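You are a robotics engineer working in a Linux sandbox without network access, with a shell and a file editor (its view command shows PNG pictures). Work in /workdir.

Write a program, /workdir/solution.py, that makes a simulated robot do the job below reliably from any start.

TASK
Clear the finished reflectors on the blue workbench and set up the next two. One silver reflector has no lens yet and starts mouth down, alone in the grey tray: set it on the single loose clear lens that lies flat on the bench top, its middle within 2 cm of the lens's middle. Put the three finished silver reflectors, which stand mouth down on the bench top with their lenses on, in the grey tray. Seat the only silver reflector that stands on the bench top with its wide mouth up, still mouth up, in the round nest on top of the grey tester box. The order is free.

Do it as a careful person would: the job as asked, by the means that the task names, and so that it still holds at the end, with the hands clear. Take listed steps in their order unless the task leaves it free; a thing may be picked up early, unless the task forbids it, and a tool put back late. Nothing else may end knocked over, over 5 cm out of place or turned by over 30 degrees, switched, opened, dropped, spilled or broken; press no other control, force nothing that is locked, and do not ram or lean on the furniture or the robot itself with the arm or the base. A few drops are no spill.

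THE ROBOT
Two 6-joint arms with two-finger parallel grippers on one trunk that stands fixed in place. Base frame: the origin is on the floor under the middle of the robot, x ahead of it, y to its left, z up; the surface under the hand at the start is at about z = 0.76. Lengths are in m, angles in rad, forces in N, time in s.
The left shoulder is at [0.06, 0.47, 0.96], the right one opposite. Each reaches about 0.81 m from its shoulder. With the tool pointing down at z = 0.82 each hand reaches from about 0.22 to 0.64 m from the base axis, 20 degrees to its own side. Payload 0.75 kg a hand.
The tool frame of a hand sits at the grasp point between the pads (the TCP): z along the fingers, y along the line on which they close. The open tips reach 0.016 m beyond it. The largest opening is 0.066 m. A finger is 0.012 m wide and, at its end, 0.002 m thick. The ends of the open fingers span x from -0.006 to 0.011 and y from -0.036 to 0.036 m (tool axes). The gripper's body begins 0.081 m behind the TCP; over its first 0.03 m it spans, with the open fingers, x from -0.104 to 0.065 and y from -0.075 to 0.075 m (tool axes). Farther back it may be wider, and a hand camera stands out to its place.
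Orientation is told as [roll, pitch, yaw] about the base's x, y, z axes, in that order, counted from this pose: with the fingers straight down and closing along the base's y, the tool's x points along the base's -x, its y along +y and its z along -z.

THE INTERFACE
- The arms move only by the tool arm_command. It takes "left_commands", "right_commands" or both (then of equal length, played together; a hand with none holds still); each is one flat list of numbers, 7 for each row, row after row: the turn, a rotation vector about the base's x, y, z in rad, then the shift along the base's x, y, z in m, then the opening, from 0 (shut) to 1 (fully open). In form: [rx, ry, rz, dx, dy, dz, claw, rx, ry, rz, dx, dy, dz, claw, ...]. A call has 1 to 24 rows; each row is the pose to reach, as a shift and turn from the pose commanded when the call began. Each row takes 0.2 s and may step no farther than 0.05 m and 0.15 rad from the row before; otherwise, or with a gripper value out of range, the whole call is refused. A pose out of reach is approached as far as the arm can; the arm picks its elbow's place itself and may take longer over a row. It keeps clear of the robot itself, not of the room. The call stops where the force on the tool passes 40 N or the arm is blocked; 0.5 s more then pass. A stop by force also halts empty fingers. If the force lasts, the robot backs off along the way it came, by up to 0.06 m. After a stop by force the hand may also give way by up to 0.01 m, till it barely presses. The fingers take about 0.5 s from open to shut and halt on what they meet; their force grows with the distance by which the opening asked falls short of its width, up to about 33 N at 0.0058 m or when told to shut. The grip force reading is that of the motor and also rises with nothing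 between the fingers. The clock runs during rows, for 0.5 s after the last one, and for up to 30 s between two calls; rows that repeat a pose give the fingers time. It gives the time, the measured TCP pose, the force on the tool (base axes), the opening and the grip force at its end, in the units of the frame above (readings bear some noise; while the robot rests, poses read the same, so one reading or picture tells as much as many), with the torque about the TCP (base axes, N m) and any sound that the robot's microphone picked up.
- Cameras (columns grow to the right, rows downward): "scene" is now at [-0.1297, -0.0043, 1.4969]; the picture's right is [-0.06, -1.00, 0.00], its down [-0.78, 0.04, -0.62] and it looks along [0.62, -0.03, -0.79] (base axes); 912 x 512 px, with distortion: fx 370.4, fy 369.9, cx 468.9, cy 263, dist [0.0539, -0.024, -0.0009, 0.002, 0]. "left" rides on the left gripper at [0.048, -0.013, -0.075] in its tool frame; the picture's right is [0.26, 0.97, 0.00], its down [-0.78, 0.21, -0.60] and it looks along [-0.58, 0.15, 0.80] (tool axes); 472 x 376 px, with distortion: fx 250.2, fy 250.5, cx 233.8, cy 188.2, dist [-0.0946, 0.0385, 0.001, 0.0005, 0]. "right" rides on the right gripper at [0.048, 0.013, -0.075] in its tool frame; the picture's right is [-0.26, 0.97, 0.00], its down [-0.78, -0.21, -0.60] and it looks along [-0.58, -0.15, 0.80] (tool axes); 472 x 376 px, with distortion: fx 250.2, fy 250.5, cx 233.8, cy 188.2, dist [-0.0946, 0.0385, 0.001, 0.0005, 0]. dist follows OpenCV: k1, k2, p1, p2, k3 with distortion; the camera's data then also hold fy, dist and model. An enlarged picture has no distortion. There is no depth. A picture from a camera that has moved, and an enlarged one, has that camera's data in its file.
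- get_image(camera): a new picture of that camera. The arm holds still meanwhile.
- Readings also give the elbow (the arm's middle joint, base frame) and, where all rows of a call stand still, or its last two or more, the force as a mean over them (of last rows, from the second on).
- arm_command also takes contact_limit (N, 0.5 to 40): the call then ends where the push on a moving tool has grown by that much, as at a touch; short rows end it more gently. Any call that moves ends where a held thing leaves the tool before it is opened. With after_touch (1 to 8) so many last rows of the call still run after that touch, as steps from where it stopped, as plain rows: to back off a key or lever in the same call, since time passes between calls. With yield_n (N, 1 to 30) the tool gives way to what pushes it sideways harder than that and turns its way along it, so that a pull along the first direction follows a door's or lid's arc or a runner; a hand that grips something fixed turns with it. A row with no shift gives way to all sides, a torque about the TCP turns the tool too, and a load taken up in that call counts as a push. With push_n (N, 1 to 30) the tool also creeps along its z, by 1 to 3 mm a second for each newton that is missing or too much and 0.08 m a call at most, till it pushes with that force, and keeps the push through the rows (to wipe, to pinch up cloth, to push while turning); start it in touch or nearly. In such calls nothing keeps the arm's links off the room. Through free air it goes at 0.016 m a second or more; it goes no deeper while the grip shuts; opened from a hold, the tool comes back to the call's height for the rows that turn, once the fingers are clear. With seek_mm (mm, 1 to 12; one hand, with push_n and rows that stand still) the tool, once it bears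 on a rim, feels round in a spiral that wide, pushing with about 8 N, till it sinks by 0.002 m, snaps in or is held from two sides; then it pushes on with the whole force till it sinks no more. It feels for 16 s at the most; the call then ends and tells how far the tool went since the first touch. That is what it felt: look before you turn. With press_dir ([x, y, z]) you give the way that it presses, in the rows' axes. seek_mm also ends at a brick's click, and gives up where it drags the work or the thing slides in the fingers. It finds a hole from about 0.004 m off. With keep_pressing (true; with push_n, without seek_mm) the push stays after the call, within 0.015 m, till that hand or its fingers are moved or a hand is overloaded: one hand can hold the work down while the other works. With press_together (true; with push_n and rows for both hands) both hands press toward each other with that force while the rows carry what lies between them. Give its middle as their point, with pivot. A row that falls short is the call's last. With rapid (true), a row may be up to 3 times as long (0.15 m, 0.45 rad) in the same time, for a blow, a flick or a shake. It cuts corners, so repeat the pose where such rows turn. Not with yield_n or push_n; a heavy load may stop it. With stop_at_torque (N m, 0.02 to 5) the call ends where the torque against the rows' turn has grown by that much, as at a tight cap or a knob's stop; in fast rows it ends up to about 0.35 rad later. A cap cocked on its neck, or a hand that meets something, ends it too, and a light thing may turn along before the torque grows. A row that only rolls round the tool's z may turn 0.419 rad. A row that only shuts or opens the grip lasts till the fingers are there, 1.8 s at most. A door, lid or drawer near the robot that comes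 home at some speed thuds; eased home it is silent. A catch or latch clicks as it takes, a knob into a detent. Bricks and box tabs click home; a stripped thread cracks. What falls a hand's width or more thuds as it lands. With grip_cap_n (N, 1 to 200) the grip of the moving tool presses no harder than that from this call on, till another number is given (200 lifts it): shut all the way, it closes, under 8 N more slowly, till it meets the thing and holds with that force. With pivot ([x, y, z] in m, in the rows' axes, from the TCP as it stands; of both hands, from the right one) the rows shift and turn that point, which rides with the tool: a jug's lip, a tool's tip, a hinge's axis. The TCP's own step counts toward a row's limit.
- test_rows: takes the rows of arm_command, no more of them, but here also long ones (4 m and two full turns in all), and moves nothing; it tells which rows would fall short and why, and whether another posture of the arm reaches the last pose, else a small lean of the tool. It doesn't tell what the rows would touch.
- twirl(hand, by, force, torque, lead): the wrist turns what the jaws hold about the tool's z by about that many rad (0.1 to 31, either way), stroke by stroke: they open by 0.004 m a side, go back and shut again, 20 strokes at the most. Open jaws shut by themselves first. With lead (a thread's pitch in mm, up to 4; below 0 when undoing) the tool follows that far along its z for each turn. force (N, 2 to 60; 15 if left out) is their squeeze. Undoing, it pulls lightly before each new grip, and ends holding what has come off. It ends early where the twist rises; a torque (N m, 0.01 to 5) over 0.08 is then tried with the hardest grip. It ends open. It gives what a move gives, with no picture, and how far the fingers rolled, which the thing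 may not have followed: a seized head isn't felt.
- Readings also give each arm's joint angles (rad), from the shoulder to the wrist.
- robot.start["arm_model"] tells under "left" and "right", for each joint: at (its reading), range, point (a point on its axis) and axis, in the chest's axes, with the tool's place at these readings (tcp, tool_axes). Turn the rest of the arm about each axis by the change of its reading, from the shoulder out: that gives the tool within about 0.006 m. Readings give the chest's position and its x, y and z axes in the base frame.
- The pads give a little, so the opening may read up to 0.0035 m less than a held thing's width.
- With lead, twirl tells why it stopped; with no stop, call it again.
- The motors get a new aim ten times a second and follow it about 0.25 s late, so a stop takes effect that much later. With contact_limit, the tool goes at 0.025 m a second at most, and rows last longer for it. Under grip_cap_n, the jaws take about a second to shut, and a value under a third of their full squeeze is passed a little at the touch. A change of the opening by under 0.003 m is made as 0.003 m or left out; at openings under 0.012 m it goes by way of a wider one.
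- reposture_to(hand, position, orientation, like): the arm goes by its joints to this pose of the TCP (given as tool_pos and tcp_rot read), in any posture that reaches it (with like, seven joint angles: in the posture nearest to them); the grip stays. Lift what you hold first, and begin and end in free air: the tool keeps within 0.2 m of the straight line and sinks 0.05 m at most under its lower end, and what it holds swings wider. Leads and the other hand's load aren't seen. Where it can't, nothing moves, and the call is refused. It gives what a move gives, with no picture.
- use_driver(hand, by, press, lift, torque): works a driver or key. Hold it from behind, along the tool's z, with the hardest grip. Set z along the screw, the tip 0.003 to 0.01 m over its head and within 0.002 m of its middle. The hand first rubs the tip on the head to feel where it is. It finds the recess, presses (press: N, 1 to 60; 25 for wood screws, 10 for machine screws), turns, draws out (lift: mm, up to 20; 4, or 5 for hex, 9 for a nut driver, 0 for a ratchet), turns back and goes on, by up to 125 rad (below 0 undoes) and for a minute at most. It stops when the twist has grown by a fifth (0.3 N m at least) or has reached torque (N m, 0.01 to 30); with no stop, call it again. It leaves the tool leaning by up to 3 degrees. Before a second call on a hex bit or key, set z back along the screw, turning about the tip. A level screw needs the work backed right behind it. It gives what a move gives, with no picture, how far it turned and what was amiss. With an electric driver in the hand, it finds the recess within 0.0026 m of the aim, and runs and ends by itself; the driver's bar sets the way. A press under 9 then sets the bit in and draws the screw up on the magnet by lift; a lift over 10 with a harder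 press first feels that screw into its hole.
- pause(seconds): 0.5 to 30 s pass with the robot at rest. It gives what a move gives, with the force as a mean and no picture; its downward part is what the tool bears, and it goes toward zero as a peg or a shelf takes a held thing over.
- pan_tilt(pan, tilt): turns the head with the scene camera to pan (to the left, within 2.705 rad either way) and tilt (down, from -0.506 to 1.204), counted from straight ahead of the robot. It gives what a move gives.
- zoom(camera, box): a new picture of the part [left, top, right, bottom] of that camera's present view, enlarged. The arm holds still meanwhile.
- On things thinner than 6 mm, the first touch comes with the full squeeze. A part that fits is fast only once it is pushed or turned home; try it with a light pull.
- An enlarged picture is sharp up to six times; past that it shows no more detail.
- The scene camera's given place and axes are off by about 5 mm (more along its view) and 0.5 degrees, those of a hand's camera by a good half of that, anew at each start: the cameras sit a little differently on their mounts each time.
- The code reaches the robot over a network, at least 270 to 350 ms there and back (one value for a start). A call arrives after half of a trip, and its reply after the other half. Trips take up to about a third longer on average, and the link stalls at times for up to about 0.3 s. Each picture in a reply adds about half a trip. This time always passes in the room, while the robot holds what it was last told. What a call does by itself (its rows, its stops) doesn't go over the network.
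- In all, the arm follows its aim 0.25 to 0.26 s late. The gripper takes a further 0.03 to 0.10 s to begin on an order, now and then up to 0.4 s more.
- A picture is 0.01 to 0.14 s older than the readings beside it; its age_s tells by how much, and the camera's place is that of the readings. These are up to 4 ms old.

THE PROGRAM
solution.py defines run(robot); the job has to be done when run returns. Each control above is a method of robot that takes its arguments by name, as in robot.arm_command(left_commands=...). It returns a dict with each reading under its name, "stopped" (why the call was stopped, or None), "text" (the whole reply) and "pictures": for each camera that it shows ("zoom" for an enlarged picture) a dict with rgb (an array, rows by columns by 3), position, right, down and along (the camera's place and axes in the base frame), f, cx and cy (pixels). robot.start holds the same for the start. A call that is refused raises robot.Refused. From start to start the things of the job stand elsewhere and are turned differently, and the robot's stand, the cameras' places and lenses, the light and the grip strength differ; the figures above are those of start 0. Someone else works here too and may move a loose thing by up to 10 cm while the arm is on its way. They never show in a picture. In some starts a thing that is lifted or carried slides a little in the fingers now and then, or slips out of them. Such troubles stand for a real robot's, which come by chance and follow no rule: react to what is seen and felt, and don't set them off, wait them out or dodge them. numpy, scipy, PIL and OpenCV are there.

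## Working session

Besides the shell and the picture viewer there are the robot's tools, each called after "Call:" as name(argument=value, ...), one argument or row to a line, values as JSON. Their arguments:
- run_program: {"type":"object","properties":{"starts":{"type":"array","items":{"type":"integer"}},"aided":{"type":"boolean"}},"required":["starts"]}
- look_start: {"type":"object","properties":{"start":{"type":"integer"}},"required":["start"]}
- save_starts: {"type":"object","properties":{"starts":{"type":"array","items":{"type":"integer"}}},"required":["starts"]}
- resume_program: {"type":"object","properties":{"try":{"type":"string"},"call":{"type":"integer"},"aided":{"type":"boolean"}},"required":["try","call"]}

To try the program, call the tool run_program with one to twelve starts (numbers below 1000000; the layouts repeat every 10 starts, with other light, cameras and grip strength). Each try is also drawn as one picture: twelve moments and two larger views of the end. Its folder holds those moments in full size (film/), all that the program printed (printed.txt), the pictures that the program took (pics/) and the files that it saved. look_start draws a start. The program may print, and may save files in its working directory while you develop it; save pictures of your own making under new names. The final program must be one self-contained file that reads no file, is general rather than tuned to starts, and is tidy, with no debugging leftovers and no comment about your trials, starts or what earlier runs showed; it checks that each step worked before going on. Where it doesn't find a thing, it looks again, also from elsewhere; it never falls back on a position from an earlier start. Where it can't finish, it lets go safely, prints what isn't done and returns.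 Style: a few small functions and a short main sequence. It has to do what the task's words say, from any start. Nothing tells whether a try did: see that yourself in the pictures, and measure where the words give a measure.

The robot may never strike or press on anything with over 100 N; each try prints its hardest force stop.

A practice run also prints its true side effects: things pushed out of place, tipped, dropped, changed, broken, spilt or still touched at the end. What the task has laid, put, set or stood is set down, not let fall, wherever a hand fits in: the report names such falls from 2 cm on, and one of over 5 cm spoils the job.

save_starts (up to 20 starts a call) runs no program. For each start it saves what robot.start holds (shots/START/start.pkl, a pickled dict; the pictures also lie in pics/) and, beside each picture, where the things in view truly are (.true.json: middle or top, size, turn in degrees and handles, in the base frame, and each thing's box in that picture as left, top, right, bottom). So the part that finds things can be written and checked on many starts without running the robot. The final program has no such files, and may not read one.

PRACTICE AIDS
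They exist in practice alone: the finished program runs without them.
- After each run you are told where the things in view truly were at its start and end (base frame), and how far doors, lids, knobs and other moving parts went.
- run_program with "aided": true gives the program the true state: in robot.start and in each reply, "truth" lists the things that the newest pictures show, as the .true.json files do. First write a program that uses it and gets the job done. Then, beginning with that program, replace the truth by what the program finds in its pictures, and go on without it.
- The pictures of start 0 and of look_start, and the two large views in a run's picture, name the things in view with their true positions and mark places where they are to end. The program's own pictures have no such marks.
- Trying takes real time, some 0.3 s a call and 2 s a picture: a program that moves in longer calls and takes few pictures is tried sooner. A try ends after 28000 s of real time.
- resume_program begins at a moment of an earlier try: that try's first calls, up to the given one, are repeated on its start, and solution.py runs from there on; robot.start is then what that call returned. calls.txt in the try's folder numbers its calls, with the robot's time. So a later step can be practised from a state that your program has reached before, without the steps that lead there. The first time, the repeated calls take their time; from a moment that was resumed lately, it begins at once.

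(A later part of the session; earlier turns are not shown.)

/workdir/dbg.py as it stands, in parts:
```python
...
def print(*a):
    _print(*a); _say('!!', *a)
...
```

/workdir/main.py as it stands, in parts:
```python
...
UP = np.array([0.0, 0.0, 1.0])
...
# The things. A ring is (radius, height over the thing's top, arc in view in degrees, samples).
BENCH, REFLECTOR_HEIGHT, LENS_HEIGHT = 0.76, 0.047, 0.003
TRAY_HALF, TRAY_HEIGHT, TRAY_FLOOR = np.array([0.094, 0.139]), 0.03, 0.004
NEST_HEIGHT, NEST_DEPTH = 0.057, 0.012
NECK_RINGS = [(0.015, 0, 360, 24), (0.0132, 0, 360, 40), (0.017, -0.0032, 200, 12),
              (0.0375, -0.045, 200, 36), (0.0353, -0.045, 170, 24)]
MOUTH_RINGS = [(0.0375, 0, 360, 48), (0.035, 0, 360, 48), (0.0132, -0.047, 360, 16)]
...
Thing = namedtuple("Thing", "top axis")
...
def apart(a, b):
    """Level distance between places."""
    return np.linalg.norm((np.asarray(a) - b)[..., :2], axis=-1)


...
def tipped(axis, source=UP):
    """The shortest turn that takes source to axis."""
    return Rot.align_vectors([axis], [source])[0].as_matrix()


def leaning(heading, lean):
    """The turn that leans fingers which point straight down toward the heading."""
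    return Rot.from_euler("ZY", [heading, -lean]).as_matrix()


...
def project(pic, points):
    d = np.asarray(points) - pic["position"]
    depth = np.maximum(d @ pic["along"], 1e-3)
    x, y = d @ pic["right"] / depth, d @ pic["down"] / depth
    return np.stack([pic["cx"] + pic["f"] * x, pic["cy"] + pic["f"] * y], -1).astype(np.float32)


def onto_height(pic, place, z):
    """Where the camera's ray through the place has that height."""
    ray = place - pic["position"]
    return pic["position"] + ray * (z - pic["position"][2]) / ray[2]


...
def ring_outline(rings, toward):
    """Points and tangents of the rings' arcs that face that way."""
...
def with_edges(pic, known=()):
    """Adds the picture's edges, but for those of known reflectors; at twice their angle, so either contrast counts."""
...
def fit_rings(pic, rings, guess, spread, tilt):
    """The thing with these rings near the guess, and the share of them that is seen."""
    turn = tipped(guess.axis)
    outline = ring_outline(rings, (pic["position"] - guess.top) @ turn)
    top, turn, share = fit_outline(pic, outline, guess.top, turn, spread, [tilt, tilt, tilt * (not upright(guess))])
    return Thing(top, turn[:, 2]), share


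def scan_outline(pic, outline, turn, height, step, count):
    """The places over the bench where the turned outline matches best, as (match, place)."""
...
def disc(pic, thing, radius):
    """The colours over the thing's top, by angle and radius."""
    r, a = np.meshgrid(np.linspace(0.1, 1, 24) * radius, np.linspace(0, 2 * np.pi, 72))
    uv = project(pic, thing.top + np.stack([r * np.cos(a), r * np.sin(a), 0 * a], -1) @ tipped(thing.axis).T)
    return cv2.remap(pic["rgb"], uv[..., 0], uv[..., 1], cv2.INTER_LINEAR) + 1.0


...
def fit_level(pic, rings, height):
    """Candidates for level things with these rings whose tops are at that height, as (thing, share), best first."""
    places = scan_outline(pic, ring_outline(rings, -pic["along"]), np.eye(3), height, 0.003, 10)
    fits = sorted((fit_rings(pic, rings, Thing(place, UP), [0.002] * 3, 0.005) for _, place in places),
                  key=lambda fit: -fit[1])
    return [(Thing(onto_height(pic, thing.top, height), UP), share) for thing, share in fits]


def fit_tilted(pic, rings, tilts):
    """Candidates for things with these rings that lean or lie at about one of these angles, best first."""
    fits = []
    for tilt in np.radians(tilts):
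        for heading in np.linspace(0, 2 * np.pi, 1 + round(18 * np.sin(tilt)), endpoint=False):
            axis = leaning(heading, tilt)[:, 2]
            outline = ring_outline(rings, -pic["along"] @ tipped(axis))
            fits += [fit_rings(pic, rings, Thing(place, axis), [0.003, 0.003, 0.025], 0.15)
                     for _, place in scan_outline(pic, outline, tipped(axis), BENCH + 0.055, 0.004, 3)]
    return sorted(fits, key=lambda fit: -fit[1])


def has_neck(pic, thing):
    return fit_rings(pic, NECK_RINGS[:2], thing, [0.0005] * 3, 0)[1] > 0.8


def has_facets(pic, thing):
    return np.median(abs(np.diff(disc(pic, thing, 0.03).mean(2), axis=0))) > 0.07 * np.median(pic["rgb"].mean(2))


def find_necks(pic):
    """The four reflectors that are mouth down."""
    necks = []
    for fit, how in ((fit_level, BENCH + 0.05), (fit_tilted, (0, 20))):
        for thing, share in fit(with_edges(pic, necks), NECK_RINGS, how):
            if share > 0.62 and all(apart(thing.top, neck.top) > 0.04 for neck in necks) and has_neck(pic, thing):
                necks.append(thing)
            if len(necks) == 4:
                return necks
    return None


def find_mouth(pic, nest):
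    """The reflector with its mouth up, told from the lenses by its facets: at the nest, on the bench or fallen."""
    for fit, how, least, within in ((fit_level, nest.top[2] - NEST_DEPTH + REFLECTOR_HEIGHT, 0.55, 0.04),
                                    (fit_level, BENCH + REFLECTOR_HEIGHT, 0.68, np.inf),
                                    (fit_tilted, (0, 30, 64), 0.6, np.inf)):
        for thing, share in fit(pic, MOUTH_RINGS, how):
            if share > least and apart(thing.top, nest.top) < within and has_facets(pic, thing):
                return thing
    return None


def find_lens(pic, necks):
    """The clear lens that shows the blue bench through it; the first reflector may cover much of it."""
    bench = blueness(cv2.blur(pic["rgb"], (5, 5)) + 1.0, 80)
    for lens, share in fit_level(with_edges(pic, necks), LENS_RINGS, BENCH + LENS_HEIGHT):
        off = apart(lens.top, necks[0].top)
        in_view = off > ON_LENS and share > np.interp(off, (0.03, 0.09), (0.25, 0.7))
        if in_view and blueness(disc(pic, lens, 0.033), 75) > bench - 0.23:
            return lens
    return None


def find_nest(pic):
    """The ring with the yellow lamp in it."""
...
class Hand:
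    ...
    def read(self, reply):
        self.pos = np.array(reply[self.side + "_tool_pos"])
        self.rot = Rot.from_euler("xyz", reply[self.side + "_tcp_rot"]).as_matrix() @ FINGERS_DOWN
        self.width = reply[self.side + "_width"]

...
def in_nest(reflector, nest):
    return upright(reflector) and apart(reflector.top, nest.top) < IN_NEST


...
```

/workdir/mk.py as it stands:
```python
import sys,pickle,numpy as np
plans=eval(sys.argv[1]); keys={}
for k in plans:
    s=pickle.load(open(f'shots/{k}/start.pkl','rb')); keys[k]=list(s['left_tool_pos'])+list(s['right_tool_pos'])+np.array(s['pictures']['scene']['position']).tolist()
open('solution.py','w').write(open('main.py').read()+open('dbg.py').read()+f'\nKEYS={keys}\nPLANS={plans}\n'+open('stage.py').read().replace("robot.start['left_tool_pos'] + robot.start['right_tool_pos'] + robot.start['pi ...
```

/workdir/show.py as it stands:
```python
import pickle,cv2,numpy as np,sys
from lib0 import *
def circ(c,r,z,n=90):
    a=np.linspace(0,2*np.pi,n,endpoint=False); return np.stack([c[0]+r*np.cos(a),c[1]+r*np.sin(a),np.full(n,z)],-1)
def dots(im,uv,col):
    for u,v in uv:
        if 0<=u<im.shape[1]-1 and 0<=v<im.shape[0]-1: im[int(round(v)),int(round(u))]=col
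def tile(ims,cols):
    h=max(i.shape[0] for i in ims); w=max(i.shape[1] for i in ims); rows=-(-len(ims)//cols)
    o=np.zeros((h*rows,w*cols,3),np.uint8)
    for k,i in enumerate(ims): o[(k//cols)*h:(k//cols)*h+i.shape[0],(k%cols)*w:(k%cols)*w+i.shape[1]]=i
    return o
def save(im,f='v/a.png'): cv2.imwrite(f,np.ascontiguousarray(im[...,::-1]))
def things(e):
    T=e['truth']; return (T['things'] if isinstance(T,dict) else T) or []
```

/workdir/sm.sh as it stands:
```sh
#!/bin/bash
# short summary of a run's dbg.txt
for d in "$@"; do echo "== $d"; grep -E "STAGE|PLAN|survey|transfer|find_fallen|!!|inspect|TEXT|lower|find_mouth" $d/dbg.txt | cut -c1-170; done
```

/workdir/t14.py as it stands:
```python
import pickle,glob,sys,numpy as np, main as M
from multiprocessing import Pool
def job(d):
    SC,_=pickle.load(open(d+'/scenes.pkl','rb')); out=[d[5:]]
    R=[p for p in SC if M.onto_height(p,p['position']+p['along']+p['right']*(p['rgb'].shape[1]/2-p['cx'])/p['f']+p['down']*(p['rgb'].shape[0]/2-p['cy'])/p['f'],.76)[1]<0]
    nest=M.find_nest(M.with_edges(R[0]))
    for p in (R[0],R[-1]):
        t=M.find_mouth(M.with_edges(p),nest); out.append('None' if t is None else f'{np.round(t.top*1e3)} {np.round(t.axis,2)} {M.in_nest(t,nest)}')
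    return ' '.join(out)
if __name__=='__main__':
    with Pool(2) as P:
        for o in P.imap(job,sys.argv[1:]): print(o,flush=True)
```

```bash
cd /workdir && python3 - <<'EOF'
import pickle,numpy as np
R=pickle.load(open('lvl.pkl','rb'))
for d,k,U in R:
    if (d.endswith('015_start10') and k in(1,2,4)) or (d.endswith('015_start12') and k==4) or (d.endswith('5023') and k==7): print(d,k,[(np.round(u[0][:2]*1e3).tolist(),round(float(u[1]),2),round(float(u[2]),2)) for u in U])
T=sorted((round(float(u[2]),2),round(float(u[1]),2),d[5:],k) for d,k,U in R for u in U if u[2]>.72); print(T[:8]); print(sorted(T,key=lambda x:x[1])[:8])
EOF
python3 - <<'EOF'
import re
s=open('/workdir/main.py').read()
old=s[s.index('def fit_tilted'):s.index('def has_neck')]
new='''def fit_leaning(pic, rings, height):
    """The same for things that lean, as they do on a rim."""
    fits = []
    for heading in np.linspace(0, 2 * np.pi, 24, endpoint=False):
        turn = leaning(heading, LEAN_ON_RIM)
        places = scan_outline(pic, ring_outline(rings, -pic["along"] @ turn), turn, height, 0.003, 3)
        fits += [fit_rings(pic, rings, Thing(place, turn[:, 2]), [0.002, 0.002, 0.004], 0.06) for _, place in places]
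    return sorted(fits, key=lambda fit: -fit[1])


'''
s=s.replace(old,new)
s=s.replace('''thing, [0.0005] * 3, 0)[1] > 0.8''','''thing, [0.0005] * 3, 0)[1] > 0.73''')
s=s.replace('''    for fit, how in ((fit_level, BENCH + 0.05), (fit_tilted, (0, 20))):
        for thing, share in fit(with_edges(pic, necks), NECK_RINGS, how):''','''    for fit, height in ((fit_level, BENCH + 0.05), (fit_leaning, BENCH + 0.061)):
        for thing, share in fit(with_edges(pic, necks), NECK_RINGS, height):''')
old=s[s.index('def find_mouth'):s.index('def find_lens')]
new='''def find_mouth(pic, nest):
    """The reflector with its mouth up, told from the lenses by its facets: at the nest or on the bench."""
    seated = nest.top[2] - NEST_DEPTH + REFLECTOR_HEIGHT
    for fit, height, least, within in ((fit_level, seated, 0.55, 0.04),
                                       (fit_level, BENCH + REFLECTOR_HEIGHT, 0.68, np.inf),
                                       (fit_leaning, seated, 0.55, 0.08)):
        for thing, share in fit(pic, MOUTH_RINGS, height):
            if share > least and apart(thing.top, nest.top) < within and has_facets(pic, thing):
                return thing
    return None


'''
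s=s.replace(old,new)
s=s.replace('''BENCH, REFLECTOR_HEIGHT, LENS_HEIGHT = 0.76, 0.047, 0.003''','''BENCH, REFLECTOR_HEIGHT, LENS_HEIGHT, LEAN_ON_RIM = 0.76, 0.047, 0.003, 0.38''')
open('/workdir/main.py','w').write(s)
EOF
diff main.py main_v6.py | head -80
```

```text
runs/014_start5023 7 [([431.0, 71.0], 0.93, 0.95), ([571.0, 163.0], 0.84, 0.93), ([573.0, 76.0], 0.84, 0.95), ([675.0, -143.0], 0.71, 0.5), ([657.0, 165.0], 0.69, 0.99), ([587.0, -139.0], 0.61, 0.43), ([271.0, 354.0], 0.48, 0.56), ([281.0, 395.0], 0.36, 0.28)]
runs/015_start10 1 [([355.0, 273.0], 1.0, 1.0), ([396.0, 172.0], 0.98, 0.96), ([462.0, 263.0], 0.93, 0.98), ([694.0, -147.0], 0.71, 0.49), ([604.0, -143.0], 0.62, 0.41), ([279.0, 355.0], 0.51, 0.63), ([425.0, 58.0], 0.47, 0.03), ([289.0, 434.0], 0.36, 0.33)]
runs/015_start10 2 [([355.0, 273.0], 1.0, 1.0), ([395.0, 172.0], 0.98, 0.95), ([461.0, 263.0], 0.95, 1.0), ([391.0, -87.0], 0.56, 0.5), ([692.0, -146.0], 0.54, 0.44), ([278.0, 356.0], 0.53, 0.65), ([602.0, -143.0], 0.53, 0.39), ([424.0, 58.0], 0.47, 0.04), ([290.0, 405.0], 0.4, 0.29)]
runs/015_start10 4 [([355.0, 273.0], 1.0, 1.0), ([396.0, 172.0], 0.99, 0.97), ([462.0, 263.0], 0.95, 0.99), ([694.0, -147.0], 0.71, 0.49), ([604.0, -143.0], 0.61, 0.41), ([278.0, 355.0], 0.52, 0.65), ([425.0, 58.0], 0.48, 0.03), ([291.0, 405.0], 0.43, 0.32)]
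runs/015_start12 4 [([345.0, 267.0], 0.96, 1.0), ([337.0, 65.0], 0.84, 0.96), ([654.0, 161.0], 0.81, 0.99), ([674.0, -148.0], 0.71, 0.49), ([587.0, -143.0], 0.62, 0.4), ([270.0, 348.0], 0.53, 0.64), ([558.0, 83.0], 0.51, 0.62), ([282.0, 394.0], 0.41, 0.31)]
[(0.89, 0.87, '015_start14', 13), (0.9, 0.82, '012_start700', 7), (0.91, 0.88, '015_start14', 15), (0.92, 0.89, '014_start686', 7), (0.92, 0.89, '015_start14', 12), (0.93, 0.8, '014_start242', 7), (0.93, 0.82, '015_start12', 0), (0.93, 0.82, '015_start12', 1)]
[(0.99, 0.69, '014_start5023', 7), (1.0, 0.71, '014_start131', 7), (1.0, 0.72, '012_start700', 7), (0.99, 0.73, '014_start20', 7), (0.99, 0.73, '015_start12', 6), (0.99, 0.76, '014_start353', 7), (1.0, 0.76, '014_start808', 7), (0.99, 0.77, '014_start575', 7)]
28c28
< BENCH, REFLECTOR_HEIGHT, LENS_HEIGHT, LEAN_ON_RIM = 0.76, 0.047, 0.003, 0.38
---
> BENCH, REFLECTOR_HEIGHT, LENS_HEIGHT = 0.76, 0.047, 0.003
211,212c211,212
< def fit_leaning(pic, rings, height):
<     """The same for things that lean, as they do on a rim."""
---
> def fit_tilted(pic, rings, tilts):
>     """Candidates for things with these rings that lean or lie at about one of these angles, best first."""
214,217c214,219
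<     for heading in np.linspace(0, 2 * np.pi, 24, endpoint=False):
<         turn = leaning(heading, LEAN_ON_RIM)
<         places = scan_outline(pic, ring_outline(rings, -pic["along"] @ turn), turn, height, 0.003, 3)
<         fits += [fit_rings(pic, rings, Thing(place, turn[:, 2]), [0.002, 0.002, 0.004], 0.06) for _, place in places]
---
>     for tilt in np.radians(tilts):
>         for heading in np.linspace(0, 2 * np.pi, 1 + round(18 * np.sin(tilt)), endpoint=False):
>             axis = leaning(heading, tilt)[:, 2]
>             outline = ring_outline(rings, -pic["along"] @ tipped(axis))
>             fits += [fit_rings(pic, rings, Thing(place, axis), [0.003, 0.003, 0.025], 0.15)
>                      for _, place in scan_outline(pic, outline, tipped(axis), BENCH + 0.055, 0.004, 3)]
222c224
<     return fit_rings(pic, NECK_RINGS[:2], thing, [0.0005] * 3, 0)[1] > 0.73
---
>     return fit_rings(pic, NECK_RINGS[:2], thing, [0.0005] * 3, 0)[1] > 0.8
232,233c234,235
<     for fit, height in ((fit_level, BENCH + 0.05), (fit_leaning, BENCH + 0.061)):
<         for thing, share in fit(with_edges(pic, necks), NECK_RINGS, height):
---
>     for fit, how in ((fit_level, BENCH + 0.05), (fit_tilted, (0, 20))):
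>         for thing, share in fit(with_edges(pic, necks), NECK_RINGS, how):
242,247c244,248
<     """The reflector with its mouth up, told from the lenses by its facets: at the nest or on the bench."""
<     seated = nest.top[2] - NEST_DEPTH + REFLECTOR_HEIGHT
<     for fit, height, least, within in ((fit_level, seated, 0.55, 0.04),
<                                        (fit_level, BENCH + REFLECTOR_HEIGHT, 0.68, np.inf),
<                                        (fit_leaning, seated, 0.55, 0.08)):
<         for thing, share in fit(pic, MOUTH_RINGS, height):
---
>     """The reflector with its mouth up, told from the lenses by its facets: at the nest, on the bench or fallen."""
>     for fit, how, least, within in ((fit_level, nest.top[2] - NEST_DEPTH + REFLECTOR_HEIGHT, 0.55, 0.04),
>                                     (fit_level, BENCH + REFLECTOR_HEIGHT, 0.68, np.inf),
>                                     (fit_tilted, (0, 30, 64), 0.6, np.inf)):
>         for thing, share in fit(pic, MOUTH_RINGS, how):
```

```bash
cd /workdir && cp main.py main_v7.py && python3 mk.py "{10:('bench',[('slip',0,0,0.55),('slip',3,0,0.6)]),15:('nest',[('goal',0,(0.014,0.0))]),16:('nest',[('goal',0,(0.0,0.02))]),17:('nest',[('goal',0,(-0.028,0.0))])}" && python3 -c "import solution" && timeout 500 python3 t14.py runs/014_start{20,131,242,353}
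```

```text
014_start20 [ 416. -263.  807.] [0. 0. 1.] False [ 601. -300.  852.] [0. 0. 1.] True
014_start131 [ 429. -247.  807.] [0. 0. 1.] False [ 595. -305.  852.] [0. 0. 1.] True
014_start242 [ 451. -271.  807.] [0. 0. 1.] False [ 585. -299.  852.] [0. 0. 1.] True
014_start353 [ 415. -239.  807.] [0. 0. 1.] False [ 591. -311.  852.] [0. 0. 1.] True
```

Call:
run_program(
  starts=[10,15,16,17],
  aided=true,
)

```text
start 10: the program ran to its end; ended at 461 s after 334 calls; force stops 0; side effects: none; picture: runs/016_start10/film.png
truly, at the start (base frame, m): reflector middle [0.578, 0.067, 0.787], turned -61.0 degrees; unbagged clear lens middle [0.415, 0.052, 0.761], turned -88.0 degrees; finished reflector middle [0.385, 0.165, 0.786], turned -90.0 degrees; grey work tray top [0.62, 0.07, 0.764], turned -88.0 degrees; finished reflector middle [0.45, 0.255, 0.786], turned -50.0 degrees; finished reflector middle [0.345, 0.265, 0.786], turned -10.0 degrees; reflector middle [0.407, -0.267, 0.783], turned -96.0 degrees; tester nest top [0.59, -0.305, 0.805], turned -90.0 degrees; front flap of the packing carton middle [0.397, 0.449, 0.899], turned to 35.0 degrees (shut -90.0, open 120.0); bagged clear lens middle [0.391, -0.095, 0.774], turned -5.0 degrees; bagged clear lens middle [0.388, -0.096, 0.772], turned -22.0 degrees; bagged clear lens middle [0.386, -0.093, 0.769], turned -39.0 degrees; right flap of the packing carton middle [0.565, 0.36, 0.905], turned to 30.0 degrees (shut -90.0, open 120.0); bagged clear lens middle [0.383, -0.095, 0.767], turned -56.0 degrees; bagged clear lens middle [0.381, -0.092, 0.764], turned -73.0 degrees; bagged clear lens middle [0.379, -0.093, 0.762], turned -90.0 degrees
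truly, at the end (base frame, m): reflector middle [0.417, 0.047, 0.786], turned -80.0 degrees; unbagged clear lens middle [0.415, 0.052, 0.761], turned -88.0 degrees; finished reflector middle [0.572, 0.065, 0.79], turned -168.0 degrees; grey work tray top [0.617, 0.07, 0.764], turned -88.0 degrees; finished reflector middle [0.657, 0.155, 0.79], turned -107.0 degrees; finished reflector middle [0.572, 0.15, 0.79], turned -84.0 degrees; reflector middle [0.407, -0.267, 0.783], turned -96.0 degrees; tester nest top [0.59, -0.305, 0.805], turned -90.0 degrees; front flap of the packing carton middle [0.397, 0.449, 0.899], turned to 35.0 degrees (shut -90.0, open 120.0); rubber stamp middle [0.335, -0.495, 0.799], turned -90.0 degrees; felt polishing stick middle [0.29, 0.437, 0.77], turned -88.0 degrees; ink pad middle [0.405, -0.395, 0.768], turned -90.0 degrees; right flap of the packing carton middle [0.565, 0.36, 0.905], turned to 30.0 degrees (shut -90.0, open 120.0); count button middle [0.408, -0.562, 0.799], slid to -0.0 (shut 0.0, open 0.003); sponge middle [0.325, 0.57, 0.771]; left flap of the packing carton middle [0.535, 0.576, 0.907], turned to 25.0 degrees (shut -90.0, open 120.0)
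truly, parts that move: front flap of the packing carton turns from -90 (shut) to 120 (open) degrees: 35 at the start, 35 to 35 on the way, 35 at the end; right flap of the packing carton turns from -90 (shut) to 120 (open) degrees: 30 at the start, 30 to 30 on the way, 30 at the end; count button slides from 0 (shut) to 3 (open) mm: -0 at the start, -0 to -0 on the way, -0 at the end; left flap of the packing carton turns from -90 (shut) to 120 (open) degrees: 25 at the start, 25 to 25 on the way, 25 at the end; back flap of the packing carton turns from -90 (shut) to 120 (open) degrees: 20 at the start, 20 to 20 on the way, 20 at the end; reset button slides from 0 (shut) to 3 (open) mm: -0 at the start, -0 to -0 on the way, -0 at the end
A step failed: the fingers are empty.
A step failed: the fingers are empty.

start 15: the program ran to its end; ended at 158 s after 132 calls; force stops 0; side effects: none; picture: runs/016_start15/film.png
truly, at the start (base frame, m): reflector middle [0.578, 0.067, 0.787], turned -61.0 degrees; unbagged clear lens middle [0.465, 0.085, 0.761], turned -90.0 degrees; finished reflector middle [0.385, 0.165, 0.786], turned -90.0 degrees; grey work tray top [0.62, 0.07, 0.764], turned -88.0 degrees; finished reflector middle [0.45, 0.255, 0.786], turned -50.0 degrees; finished reflector middle [0.345, 0.265, 0.786], turned -10.0 degrees; reflector middle [0.383, -0.274, 0.783], turned 81.0 degrees; tester nest top [0.59, -0.305, 0.805], turned -90.0 degrees; bagged clear lens middle [0.391, -0.095, 0.774], turned -5.0 degrees; bagged clear lens middle [0.388, -0.096, 0.772], turned -22.0 degrees; clear lens middle [0.385, 0.165, 0.761], turned -90.0 degrees; bagged clear lens middle [0.386, -0.093, 0.769], turned -39.0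 degrees; bagged clear lens middle [0.383, -0.095, 0.767], turned -56.0 degrees; bagged clear lens middle [0.381, -0.092, 0.764], turned -73.0 degrees; bagged clear lens middle [0.379, -0.093, 0.762], turned -90.0 degrees; lens bag middle [0.404, -0.084, 0.77]
truly, at the end (base frame, m): reflector middle [0.578, 0.067, 0.787], turned -61.0 degrees; unbagged clear lens middle [0.465, 0.085, 0.761], turned -90.0 degrees; finished reflector middle [0.385, 0.165, 0.786], turned -90.0 degrees; grey work tray top [0.62, 0.07, 0.764], turned -88.0 degrees; finished reflector middle [0.45, 0.255, 0.786], turned -50.0 degrees; finished reflector middle [0.345, 0.265, 0.786], turned -10.0 degrees; reflector middle [0.591, -0.305, 0.828], turned 92.0 degrees; tester nest top [0.59, -0.305, 0.805], turned -90.0 degrees; front flap of the packing carton middle [0.397, 0.449, 0.899], turned to 35.0 degrees (shut -90.0, open 120.0); rubber stamp middle [0.335, -0.495, 0.799], turned -90.0 degrees; felt polishing stick middle [0.29, 0.437, 0.77], turned -88.0 degrees; ink pad middle [0.405, -0.395, 0.768], turned -90.0 degrees; count button middle [0.408, -0.562, 0.799], slid to -0.0 (shut 0.0, open 0.003); right flap of the packing carton middle [0.565, 0.36, 0.905], turned to 30.0 degrees (shut -90.0, open 120.0); clear lens middle [0.345, 0.265, 0.761], turned -10.0 degrees; sponge middle [0.325, 0.57, 0.771]
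truly, parts that move: front flap of the packing carton turns from -90 (shut) to 120 (open) degrees: 35 at the start, 35 to 35 on the way, 35 at the end; right flap of the packing carton turns from -90 (shut) to 120 (open) degrees: 30 at the start, 30 to 30 on the way, 30 at the end; count button slides from 0 (shut) to 3 (open) mm: -0 at the start, -0 to -0 on the way, -0 at the end; power switch turns from -12 (shut) to 12 (open) degrees: -12 at the start, -12 to -12 on the way, -12 at the end; test button slides from 0 (shut) to 3 (open) mm: -0 at the start, -0 to -0 on the way, -0 at the end; sensor arm turns from 0 (shut) to 120 (open) degrees: 120 at the start, 120 to 120 on the way, 120 at the end; left flap of the packing carton turns from -90 (shut) to 120 (open) degrees: 25 at the start, 25 to 25 on the way, 25 at the end

start 16: the program ran to its end; ended at 170 s after 87 calls; force stops 0; side effects: none; picture: runs/016_start16/film.png
truly, at the start (base frame, m): reflector middle [0.578, 0.067, 0.787], turned -61.0 degrees; unbagged clear lens middle [0.446, 0.057, 0.761], turned 155.0 degrees; finished reflector middle [0.385, 0.165, 0.786], turned -90.0 degrees; grey work tray top [0.62, 0.07, 0.764], turned -88.0 degrees; finished reflector middle [0.45, 0.255, 0.786], turned -50.0 degrees; finished reflector middle [0.345, 0.265, 0.786], turned -10.0 degrees; reflector middle [0.45, -0.221, 0.783], turned -99.0 degrees; tester nest top [0.59, -0.305, 0.805], turned -90.0 degrees; bagged clear lens middle [0.391, -0.095, 0.774], turned -5.0 degrees; bagged clear lens middle [0.388, -0.096, 0.772], turned -22.0 degrees; bagged clear lens middle [0.386, -0.093, 0.769], turned -39.0 degrees; bagged clear lens middle [0.383, -0.095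, 0.767], turned -56.0 degrees; bagged clear lens middle [0.381, -0.092, 0.764], turned -73.0 degrees; bagged clear lens middle [0.379, -0.093, 0.762], turned -90.0 degrees; lens bag middle [0.404, -0.084, 0.77]; clear lens middle [0.385, 0.165, 0.761], turned -90.0 degrees
truly, at the end (base frame, m): reflector middle [0.578, 0.067, 0.787], turned -61.0 degrees; unbagged clear lens middle [0.446, 0.057, 0.761], turned 155.0 degrees; finished reflector middle [0.385, 0.165, 0.786], turned -90.0 degrees; grey work tray top [0.62, 0.07, 0.764], turned -88.0 degrees; finished reflector middle [0.45, 0.255, 0.786], turned -50.0 degrees; finished reflector middle [0.345, 0.265, 0.786], turned -10.0 degrees; reflector middle [0.589, -0.306, 0.833], turned -97.0 degrees; tester nest top [0.59, -0.305, 0.805], turned -90.0 degrees; front flap of the packing carton middle [0.397, 0.449, 0.899], turned to 35.0 degrees (shut -90.0, open 120.0); rubber stamp middle [0.335, -0.495, 0.799], turned -90.0 degrees; felt polishing stick middle [0.29, 0.437, 0.77], turned -88.0 degrees; ink pad middle [0.405, -0.395, 0.768], turned -90.0 degrees; count button middle [0.408, -0.562, 0.799], slid to -0.0 (shut 0.0, open 0.003); clear lens middle [0.345, 0.265, 0.761], turned -10.0 degrees; right flap of the packing carton middle [0.565, 0.36, 0.905], turned to 30.0 degrees (shut -90.0, open 120.0); sponge middle [0.325, 0.57, 0.771]
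truly, parts that move: front flap of the packing carton turns from -90 (shut) to 120 (open) degrees: 35 at the start, 35 to 35 on the way, 35 at the end; right flap of the packing carton turns from -90 (shut) to 120 (open) degrees: 30 at the start, 30 to 30 on the way, 30 at the end; count button slides from 0 (shut) to 3 (open) mm: -0 at the start, -0 to -0 on the way, -0 at the end; power switch turns from -12 (shut) to 12 (open) degrees: -12 at the start, -12 to -12 on the way, -12 at the end; test button slides from 0 (shut) to 3 (open) mm: -0 at the start, -0 to -0 on the way, -0 at the end; sensor arm turns from 0 (shut) to 120 (open) degrees: 120 at the start, 120 to 120 on the way, 120 at the end
Not done: seating the mouth-up reflector in the nest (cannot find the mouth-up reflector).

start 17: the program ran to its end; ended at 150 s after 129 calls; force stops 0; side effects: none; picture: runs/016_start17/film.png
truly, at the start (base frame, m): reflector middle [0.578, 0.067, 0.787], turned -61.0 degrees; unbagged clear lens middle [0.465, 0.085, 0.761], turned -90.0 degrees; finished reflector middle [0.385, 0.165, 0.786], turned -90.0 degrees; grey work tray top [0.62, 0.07, 0.764], turned -88.0 degrees; finished reflector middle [0.45, 0.255, 0.786], turned -50.0 degrees; finished reflector middle [0.345, 0.265, 0.786], turned -10.0 degrees; reflector middle [0.453, -0.267, 0.783], turned -130.0 degrees; tester nest top [0.59, -0.305, 0.805], turned -90.0 degrees; clear lens middle [0.385, 0.165, 0.761], turned -90.0 degrees; clear lens middle [0.345, 0.265, 0.761], turned -10.0 degrees; bagged clear lens middle [0.391, -0.095, 0.774], turned -5.0 degrees; bagged clear lens middle [0.388, -0.096, 0.772], turned -22.0 degrees; bagged clear lens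 middle [0.386, -0.093, 0.769], turned -39.0 degrees; bagged clear lens middle [0.383, -0.095, 0.767], turned -56.0 degrees; bagged clear lens middle [0.381, -0.092, 0.764], turned -73.0 degrees; front flap of the packing carton middle [0.397, 0.448, 0.899], turned to 35.0 degrees (shut -90.0, open 120.0)
truly, at the end (base frame, m): reflector middle [0.578, 0.067, 0.787], turned -61.0 degrees; unbagged clear lens middle [0.465, 0.085, 0.761], turned -90.0 degrees; finished reflector middle [0.385, 0.165, 0.786], turned -90.0 degrees; grey work tray top [0.62, 0.07, 0.764], turned -88.0 degrees; finished reflector middle [0.45, 0.255, 0.786], turned -50.0 degrees; finished reflector middle [0.345, 0.265, 0.786], turned -10.0 degrees; reflector middle [0.589, -0.304, 0.828], turned -127.0 degrees; tester nest top [0.59, -0.305, 0.805], turned -90.0 degrees; front flap of the packing carton middle [0.397, 0.448, 0.899], turned to 35.0 degrees (shut -90.0, open 120.0); rubber stamp middle [0.335, -0.495, 0.799], turned -90.0 degrees; felt polishing stick middle [0.29, 0.437, 0.77], turned -88.0 degrees; ink pad middle [0.405, -0.395, 0.768], turned -90.0 degrees; count button middle [0.408, -0.562, 0.799], slid to -0.0 (shut 0.0, open 0.003); right flap of the packing carton middle [0.566, 0.36, 0.905], turned to 30.0 degrees (shut -90.0, open 120.0); clear lens middle [0.345, 0.265, 0.761], turned -10.0 degrees; sponge middle [0.325, 0.57, 0.771]
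truly, parts that move: front flap of the packing carton turns from -90 (shut) to 120 (open) degrees: 35 at the start, 35 to 35 on the way, 35 at the end; right flap of the packing carton turns from -90 (shut) to 120 (open) degrees: 30 at the start, 30 to 30 on the way, 30 at the end; count button slides from 0 (shut) to 3 (open) mm: -0 at the start, -0 to -0 on the way, -0 at the end; power switch turns from -12 (shut) to 12 (open) degrees: -12 at the start, -12 to -12 on the way, -12 at the end; test button slides from 0 (shut) to 3 (open) mm: -0 at the start, -0 to -0 on the way, -0 at the end; sensor arm turns from 0 (shut) to 120 (open) degrees: 120 at the start, 120 to 120 on the way, 120 at the end
```

```bash
cd /workdir; bash sm.sh runs/016_start15 runs/016_start16 runs/016_start17 | cut -c1-140; cat > t21.py <<'EOF'
import pickle,sys,time,numpy as np,cv2, main as M
from main import *
from multiprocessing import Pool
from show import tile,save
def fac(pic,t): return np.median(abs(np.diff(disc(pic, t, 0.03).mean(2), axis=0)))/np.median(pic["rgb"].mean(2))
def job(a):
    d,k=a; SC=pickle.load(open(f'runs/{d}/scenes.pkl','rb'))[0]; p=SC[k]; t0=time.process_time()
    nest=find_nest(with_edges(SC[0])); pic=with_edges(p); z=nest.top[2]+.035
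    F=[f for f in fit_leaning(pic,MOUTH_RINGS,z) if apart(f[0].top,nest.top)<.08][:1]+[f for f in fit_level(pic,MOUTH_RINGS,z) if apart(f[0].top,nest.top)<.08][:1]
    c=np.clip(project(p,nest.top+.025*UP).astype(int),85,np.array(p['rgb'].shape[1::-1])-86); im=cv2.resize(p['rgb'][c[1]-85:c[1]+85,c[0]-85:c[0]+85],None,fx=2,fy=2)
    for (t,s),col in zip(F,[(255,0,0),(0,255,0)]):
        for u,v in project(p,t.top+ring_outline(MOUTH_RINGS,UP)[0]@tipped(t.axis).T): cv2.circle(im,(int((u-c[0]+85.5)*2),int((v-c[1]+85.5)*2)),1,col,-1)
    return f'{d}#{k} {time.process_time()-t0:.0f}s '+' '.join(f'[{np.round((t.top-nest.top)*1e3)} {np.round(t.axis[:2],2)} s{s:.2f} f{fac(p,t):.3f}]' for t,s in F), im
if __name__=='__main__':
    J=[('016_start16',k) for k in range(2,7)]+[('016_start15',2),('016_start17',2)]
    with Pool(2) as P: R=P.map(job,J)
    for r in R: print(r[0])
    save(tile([r[1] for r in R],4))
EOF
python3 t21.py
```

```text
== runs/016_start15
PLAN 15 ('nest', [('goal', 0, (0.014, 0.0))])
find_mouth 383.9 -280.0 807.0
inspect call 25 at 591.7 -310.3 817.0 offset -1.0 3.5 -0.4
STAGE ('goal', 0, (0.014, 0.0))
inspect call 30 at 383.9 -280.0 807.0 offset -1.0 4.1 0.6
lower True call 65 at 574.5 -291.4 855.1 f [-0.3, 5.8, 13.9]
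transfer call 65 383.9 -280.0 807.0 -> 605.7 -310.3 805.0
find_mouth 600.5 -311.6 852.0
inspect call 84 at 600.5 -311.6 852.0 offset -13.7 9.4 -0.9
lower True call 117 at 565.8 -283.4 848.7 f [1.5, 1.3, 14.0]
transfer call 117 600.5 -311.6 852.0 -> 591.7 -310.3 805.0
find_mouth 594.2 -310.6 852.0
== runs/016_start16
PLAN 16 ('nest', [('goal', 0, (0.0, 0.02))])
find_mouth 443.4 -214.7 807.0
inspect call 25 at 582.1 -298.6 817.0 offset 5.6 -11.8 -2.2
STAGE ('goal', 0, (0.0, 0.02))
inspect call 30 at 443.4 -214.7 807.0 offset 5.0 -12.0 -0.4
lower True call 58 at 559.4 -272.8 858.6 f [3.8, 3.7, 14.4]
transfer call 58 443.4 -214.7 807.0 -> 582.1 -278.6 805.0
find_mouth None
find_mouth None
find_mouth None
find_mouth None
find_mouth None
!! Not done: seating the mouth-up reflector in the nest (cannot find the mouth-up reflector).
== runs/016_start17
PLAN 17 ('nest', [('goal', 0, (-0.028, 0.0))])
find_mouth 456.7 -269.2 807.0
inspect call 25 at 596.5 -307.9 817.0 offset -9.3 1.5 -4.0
STAGE ('goal', 0, (-0.028, 0.0))
inspect call 30 at 456.7 -269.2 807.0 offset -10.4 -0.7 -3.8
lower True call 62 at 532.5 -283.9 854.7 f [1.2, 4.6, 18.3]
transfer call 62 456.7 -269.2 807.0 -> 568.5 -307.9 805.0
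find_mouth 585.6 -310.2 852.0
inspect call 80 at 585.6 -310.2 852.0 offset -23.9 7.1 9.7
lower True call 113 at 560.0 -288.1 846.6 f [-1.2, -1.8, 13.8]
transfer call 113 585.6 -310.2 852.0 -> 596.5 -307.9 805.0
find_mouth 596.5 -307.7 852.0
016_start16#2 13s [[-29.   9.  33.] [-0.15  0.46] s0.67 f0.045] [[-44.  13.  35.] [0. 0.] s0.69 f0.037]
016_start16#3 13s [[-22. -40.  35.] [ 0.34 -0.17] s0.59 f0.015] [[-45.  13.  35.] [0. 0.] s0.69 f0.040]
016_start16#4 13s [[-22.  -2.  34.] [-0.02  0.39] s0.63 f0.040] [[-44.  13.  35.] [0. 0.] s0.68 f0.040]
016_start16#5 12s [[-71.  -2.  32.] [0.18 0.31] s0.60 f0.032] [[-76.   4.  35.] [0. 0.] s0.64 f0.035]
016_start16#6 13s [[-38. -60.  34.] [-0.22 -0.2 ] s0.59 f0.022] [[-19. -64.  35.] [0. 0.] s0.42 f0.018]
016_start15#2 13s [[-4.  5. 37.] [-0.27  0.23] s0.78 f0.158] [[ 9. -1. 35.] [0. 0.] s0.61 f0.161]
016_start17#2 13s [[-26. -73.  34.] [0.36 0.04] s0.53 f0.013] [[-11.  -2.  35.] [0. 0.] s0.67 f0.192]
```

View /workdir/v/a.png

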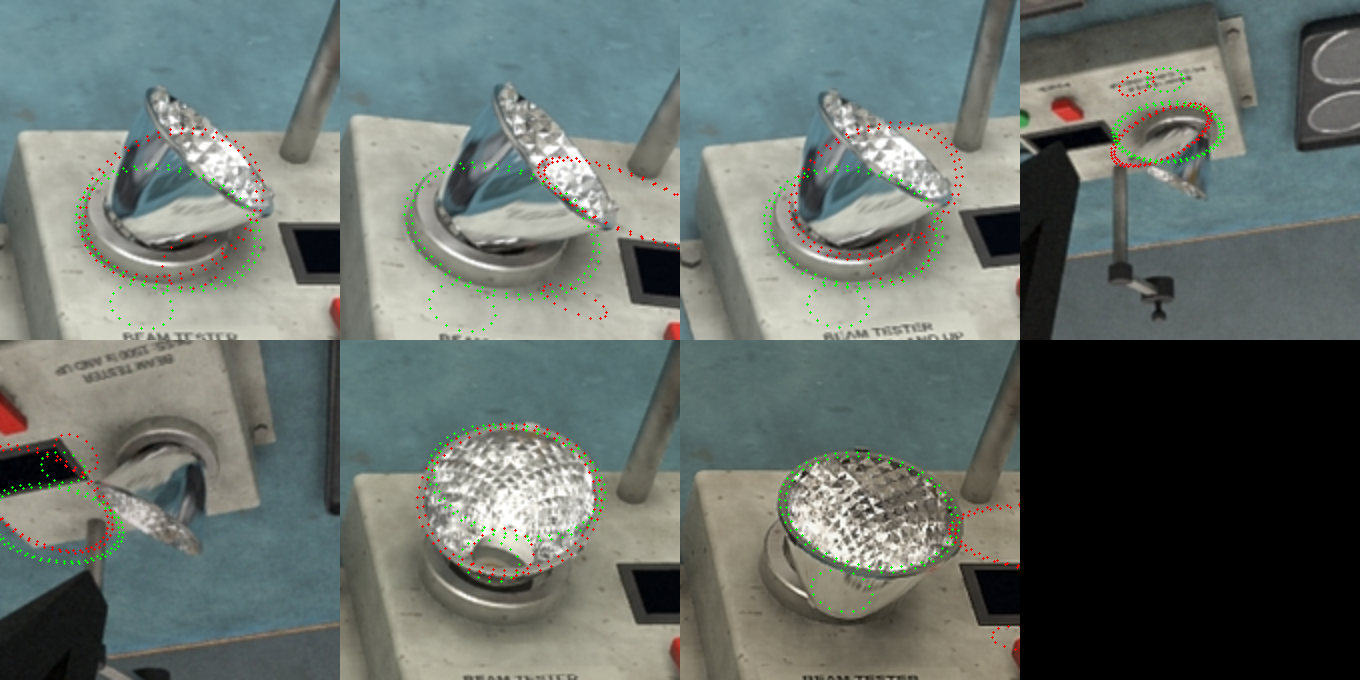

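```bash
cd /workdir && cat > t22.py <<'EOF'
import pickle,sys,glob,time,numpy as np,cv2, main as M
from main import *
from multiprocessing import Pool
from show import tile,save
def fac(pic,t): return np.median(abs(np.diff(disc(pic, t, 0.03).mean(2), axis=0)))/np.median(pic["rgb"].mean(2))
def fit_at_nest(pic,nest):
    floor=nest.top-NEST_DEPTH*UP
    axes=[leaning(h,t)[:,2] for t,n in ((0,1),(.35,8),(.7,12)) for h in np.arange(n)*2*np.pi/n]
    fits=[fit_rings(pic,MOUTH_RINGS,Thing(floor+REFLECTOR_HEIGHT*a,a),[.008,.008,.002],.1) for a in axes]
    return sorted(fits,key=lambda f:-f[1])
def right(p): return p['rgb'].shape[1]<600 or M.onto_height(p,p['position']+p['along']+p['right']*(p['rgb'].shape[1]/2-p['cx'])/p['f']+p['down']*(p['rgb'].shape[0]/2-p['cy'])/p['f'],.76)[1]<0
def job(a):
    d,k=a; SC=[p for p in pickle.load(open(f'{d}/scenes.pkl','rb'))[0] if right(p)]; p=SC[k]; t0=time.process_time()
    nest=find_nest(with_edges(SC[0])); pic=with_edges(p)
    F=fit_at_nest(pic,nest); G=[f for f in F if has_facets(pic,f[0])]; t,s=(G or F)[0]
    c=np.clip(project(p,nest.top+.025*UP).astype(int),85,np.array(p['rgb'].shape[1::-1])-86); im=cv2.resize(p['rgb'][c[1]-85:c[1]+85,c[0]-85:c[0]+85],None,fx=1.5,fy=1.5)
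    for u,v in project(p,t.top+ring_outline(MOUTH_RINGS,UP)[0]@tipped(t.axis).T): cv2.circle(im,(int((u-c[0]+85.5)*1.5),int((v-c[1]+85.5)*1.5)),1,(255,0,0),-1)
    return f'{d[5:]}#{k} {time.process_time()-t0:.0f}s {np.round((t.top-nest.top)*1e3)} {np.round(t.axis[:2],2)} s{s:.2f} f{fac(p,t):.3f} maxf {max(fac(p,f[0]) for f in F):.3f} {in_nest(t,nest)}', im
if __name__=='__main__':
    J=[('runs/016_start16',k) for k in range(2,7)]+[('runs/016_start15',2),('runs/016_start17',2)]+[(d,k) for k in (-1,0) for d in sorted(glob.glob('runs/014_start*'))]
    with Pool(2) as P: R=P.map(job,J)
    for r in R: print(r[0])
    save(tile([r[1] for r in R[:10]],5))
EOF
python3 t22.py
```

```text
016_start16#2 3s [ 12. -15.  29.] [ 0.12 -0.58] s0.64 f0.095 maxf 0.095 False
016_start16#3 3s [ 12. -15.  28.] [ 0.11 -0.59] s0.64 f0.095 maxf 0.095 False
016_start16#4 3s [ 11. -18.  28.] [ 0.14 -0.57] s0.62 f0.091 maxf 0.091 False
016_start16#5 3s [  7. -30.  10.] [ 0.24 -0.62] s0.80 f0.026 maxf 0.045 False
016_start16#6 3s [  3. -25.   8.] [ 0.33 -0.65] s0.76 f0.058 maxf 0.065 False
016_start15#2 3s [-7.  6. 39.] [-0.26  0.23] s0.79 f0.155 maxf 0.166 False
016_start17#2 3s [-13.  -2.  37.] [-0.04  0.04] s0.71 f0.202 maxf 0.230 False
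014_start131#-1 3s [-7.  3. 41.] [-0.01  0.02] s0.77 f0.130 maxf 0.133 True
014_start20#-1 3s [-7.  3. 40.] [-0.02  0.03] s0.76 f0.168 maxf 0.169 True
014_start242#-1 3s [-7.  3. 41.] [ 0.03 -0.  ] s0.76 f0.150 maxf 0.156 True
014_start353#-1 3s [-1. -1. 37.] [-0.04 -0.02] s0.83 f0.202 maxf 0.226 True
014_start464#-1 3s [-0.  0. 38.] [ 0.01 -0.01] s0.82 f0.156 maxf 0.164 True
014_start5023#-1 3s [-6.  3. 42.] [ 0.02 -0.01] s0.73 f0.163 maxf 0.193 True
014_start575#-1 3s [-6.  3. 41.] [-0.02 -0.  ] s0.79 f0.174 maxf 0.178 True
014_start6148#-1 3s [-6.  5. 41.] [-0.02  0.03] s0.84 f0.133 maxf 0.141 True
014_start686#-1 3s [-6.  3. 41.] [-0.02  0.03] s0.79 f0.134 maxf 0.134 True
014_start797#-1 3s [ 5. -1. 31.] [-0.02 -0.02] s0.80 f0.161 maxf 0.178 True
014_start808#-1 3s [-2.  2. 37.] [0.   0.04] s0.73 f0.104 maxf 0.113 True
014_start919#-1 3s [-7.  3. 41.] [-0.  0.] s0.82 f0.179 maxf 0.196 True
014_start131#0 3s [25. 11. 25.] [ 0.66 -0.  ] s0.94 f0.009 maxf 0.031 False
014_start20#0 3s [26. 11. 24.] [0.65 0.  ] s0.92 f0.011 maxf 0.031 False
014_start242#0 3s [25. 11. 25.] [0.66 0.  ] s0.94 f0.009 maxf 0.034 False
014_start353#0 3s [26. 13. 25.] [0.66 0.  ] s0.92 f0.014 maxf 0.037 False
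014_start464#0 3s [26. 11. 25.] [0.66 0.  ] s0.92 f0.009 maxf 0.030 False
014_start5023#0 3s [25. 11. 25.] [0.66 0.  ] s0.94 f0.009 maxf 0.033 False
014_start575#0 3s [26. 13. 25.] [ 0.66 -0.  ] s0.92 f0.010 maxf 0.030 False
014_start6148#0 3s [31. 10. 20.] [ 0.66 -0.  ] s0.92 f0.006 maxf 0.028 False
014_start686#0 3s [30.  8. 20.] [ 0.66 -0.  ] s0.92 f0.006 maxf 0.027 False
014_start797#0 3s [26. 11. 25.] [ 0.66 -0.  ] s0.93 f0.009 maxf 0.032 False
014_start808#0 3s [30.  6. 21.] [ 0.66 -0.  ] s0.92 f0.010 maxf 0.029 False
014_start919#0 3s [25. 11. 25.] [0.66 0.  ] s0.94 f0.006 maxf 0.029 False
```

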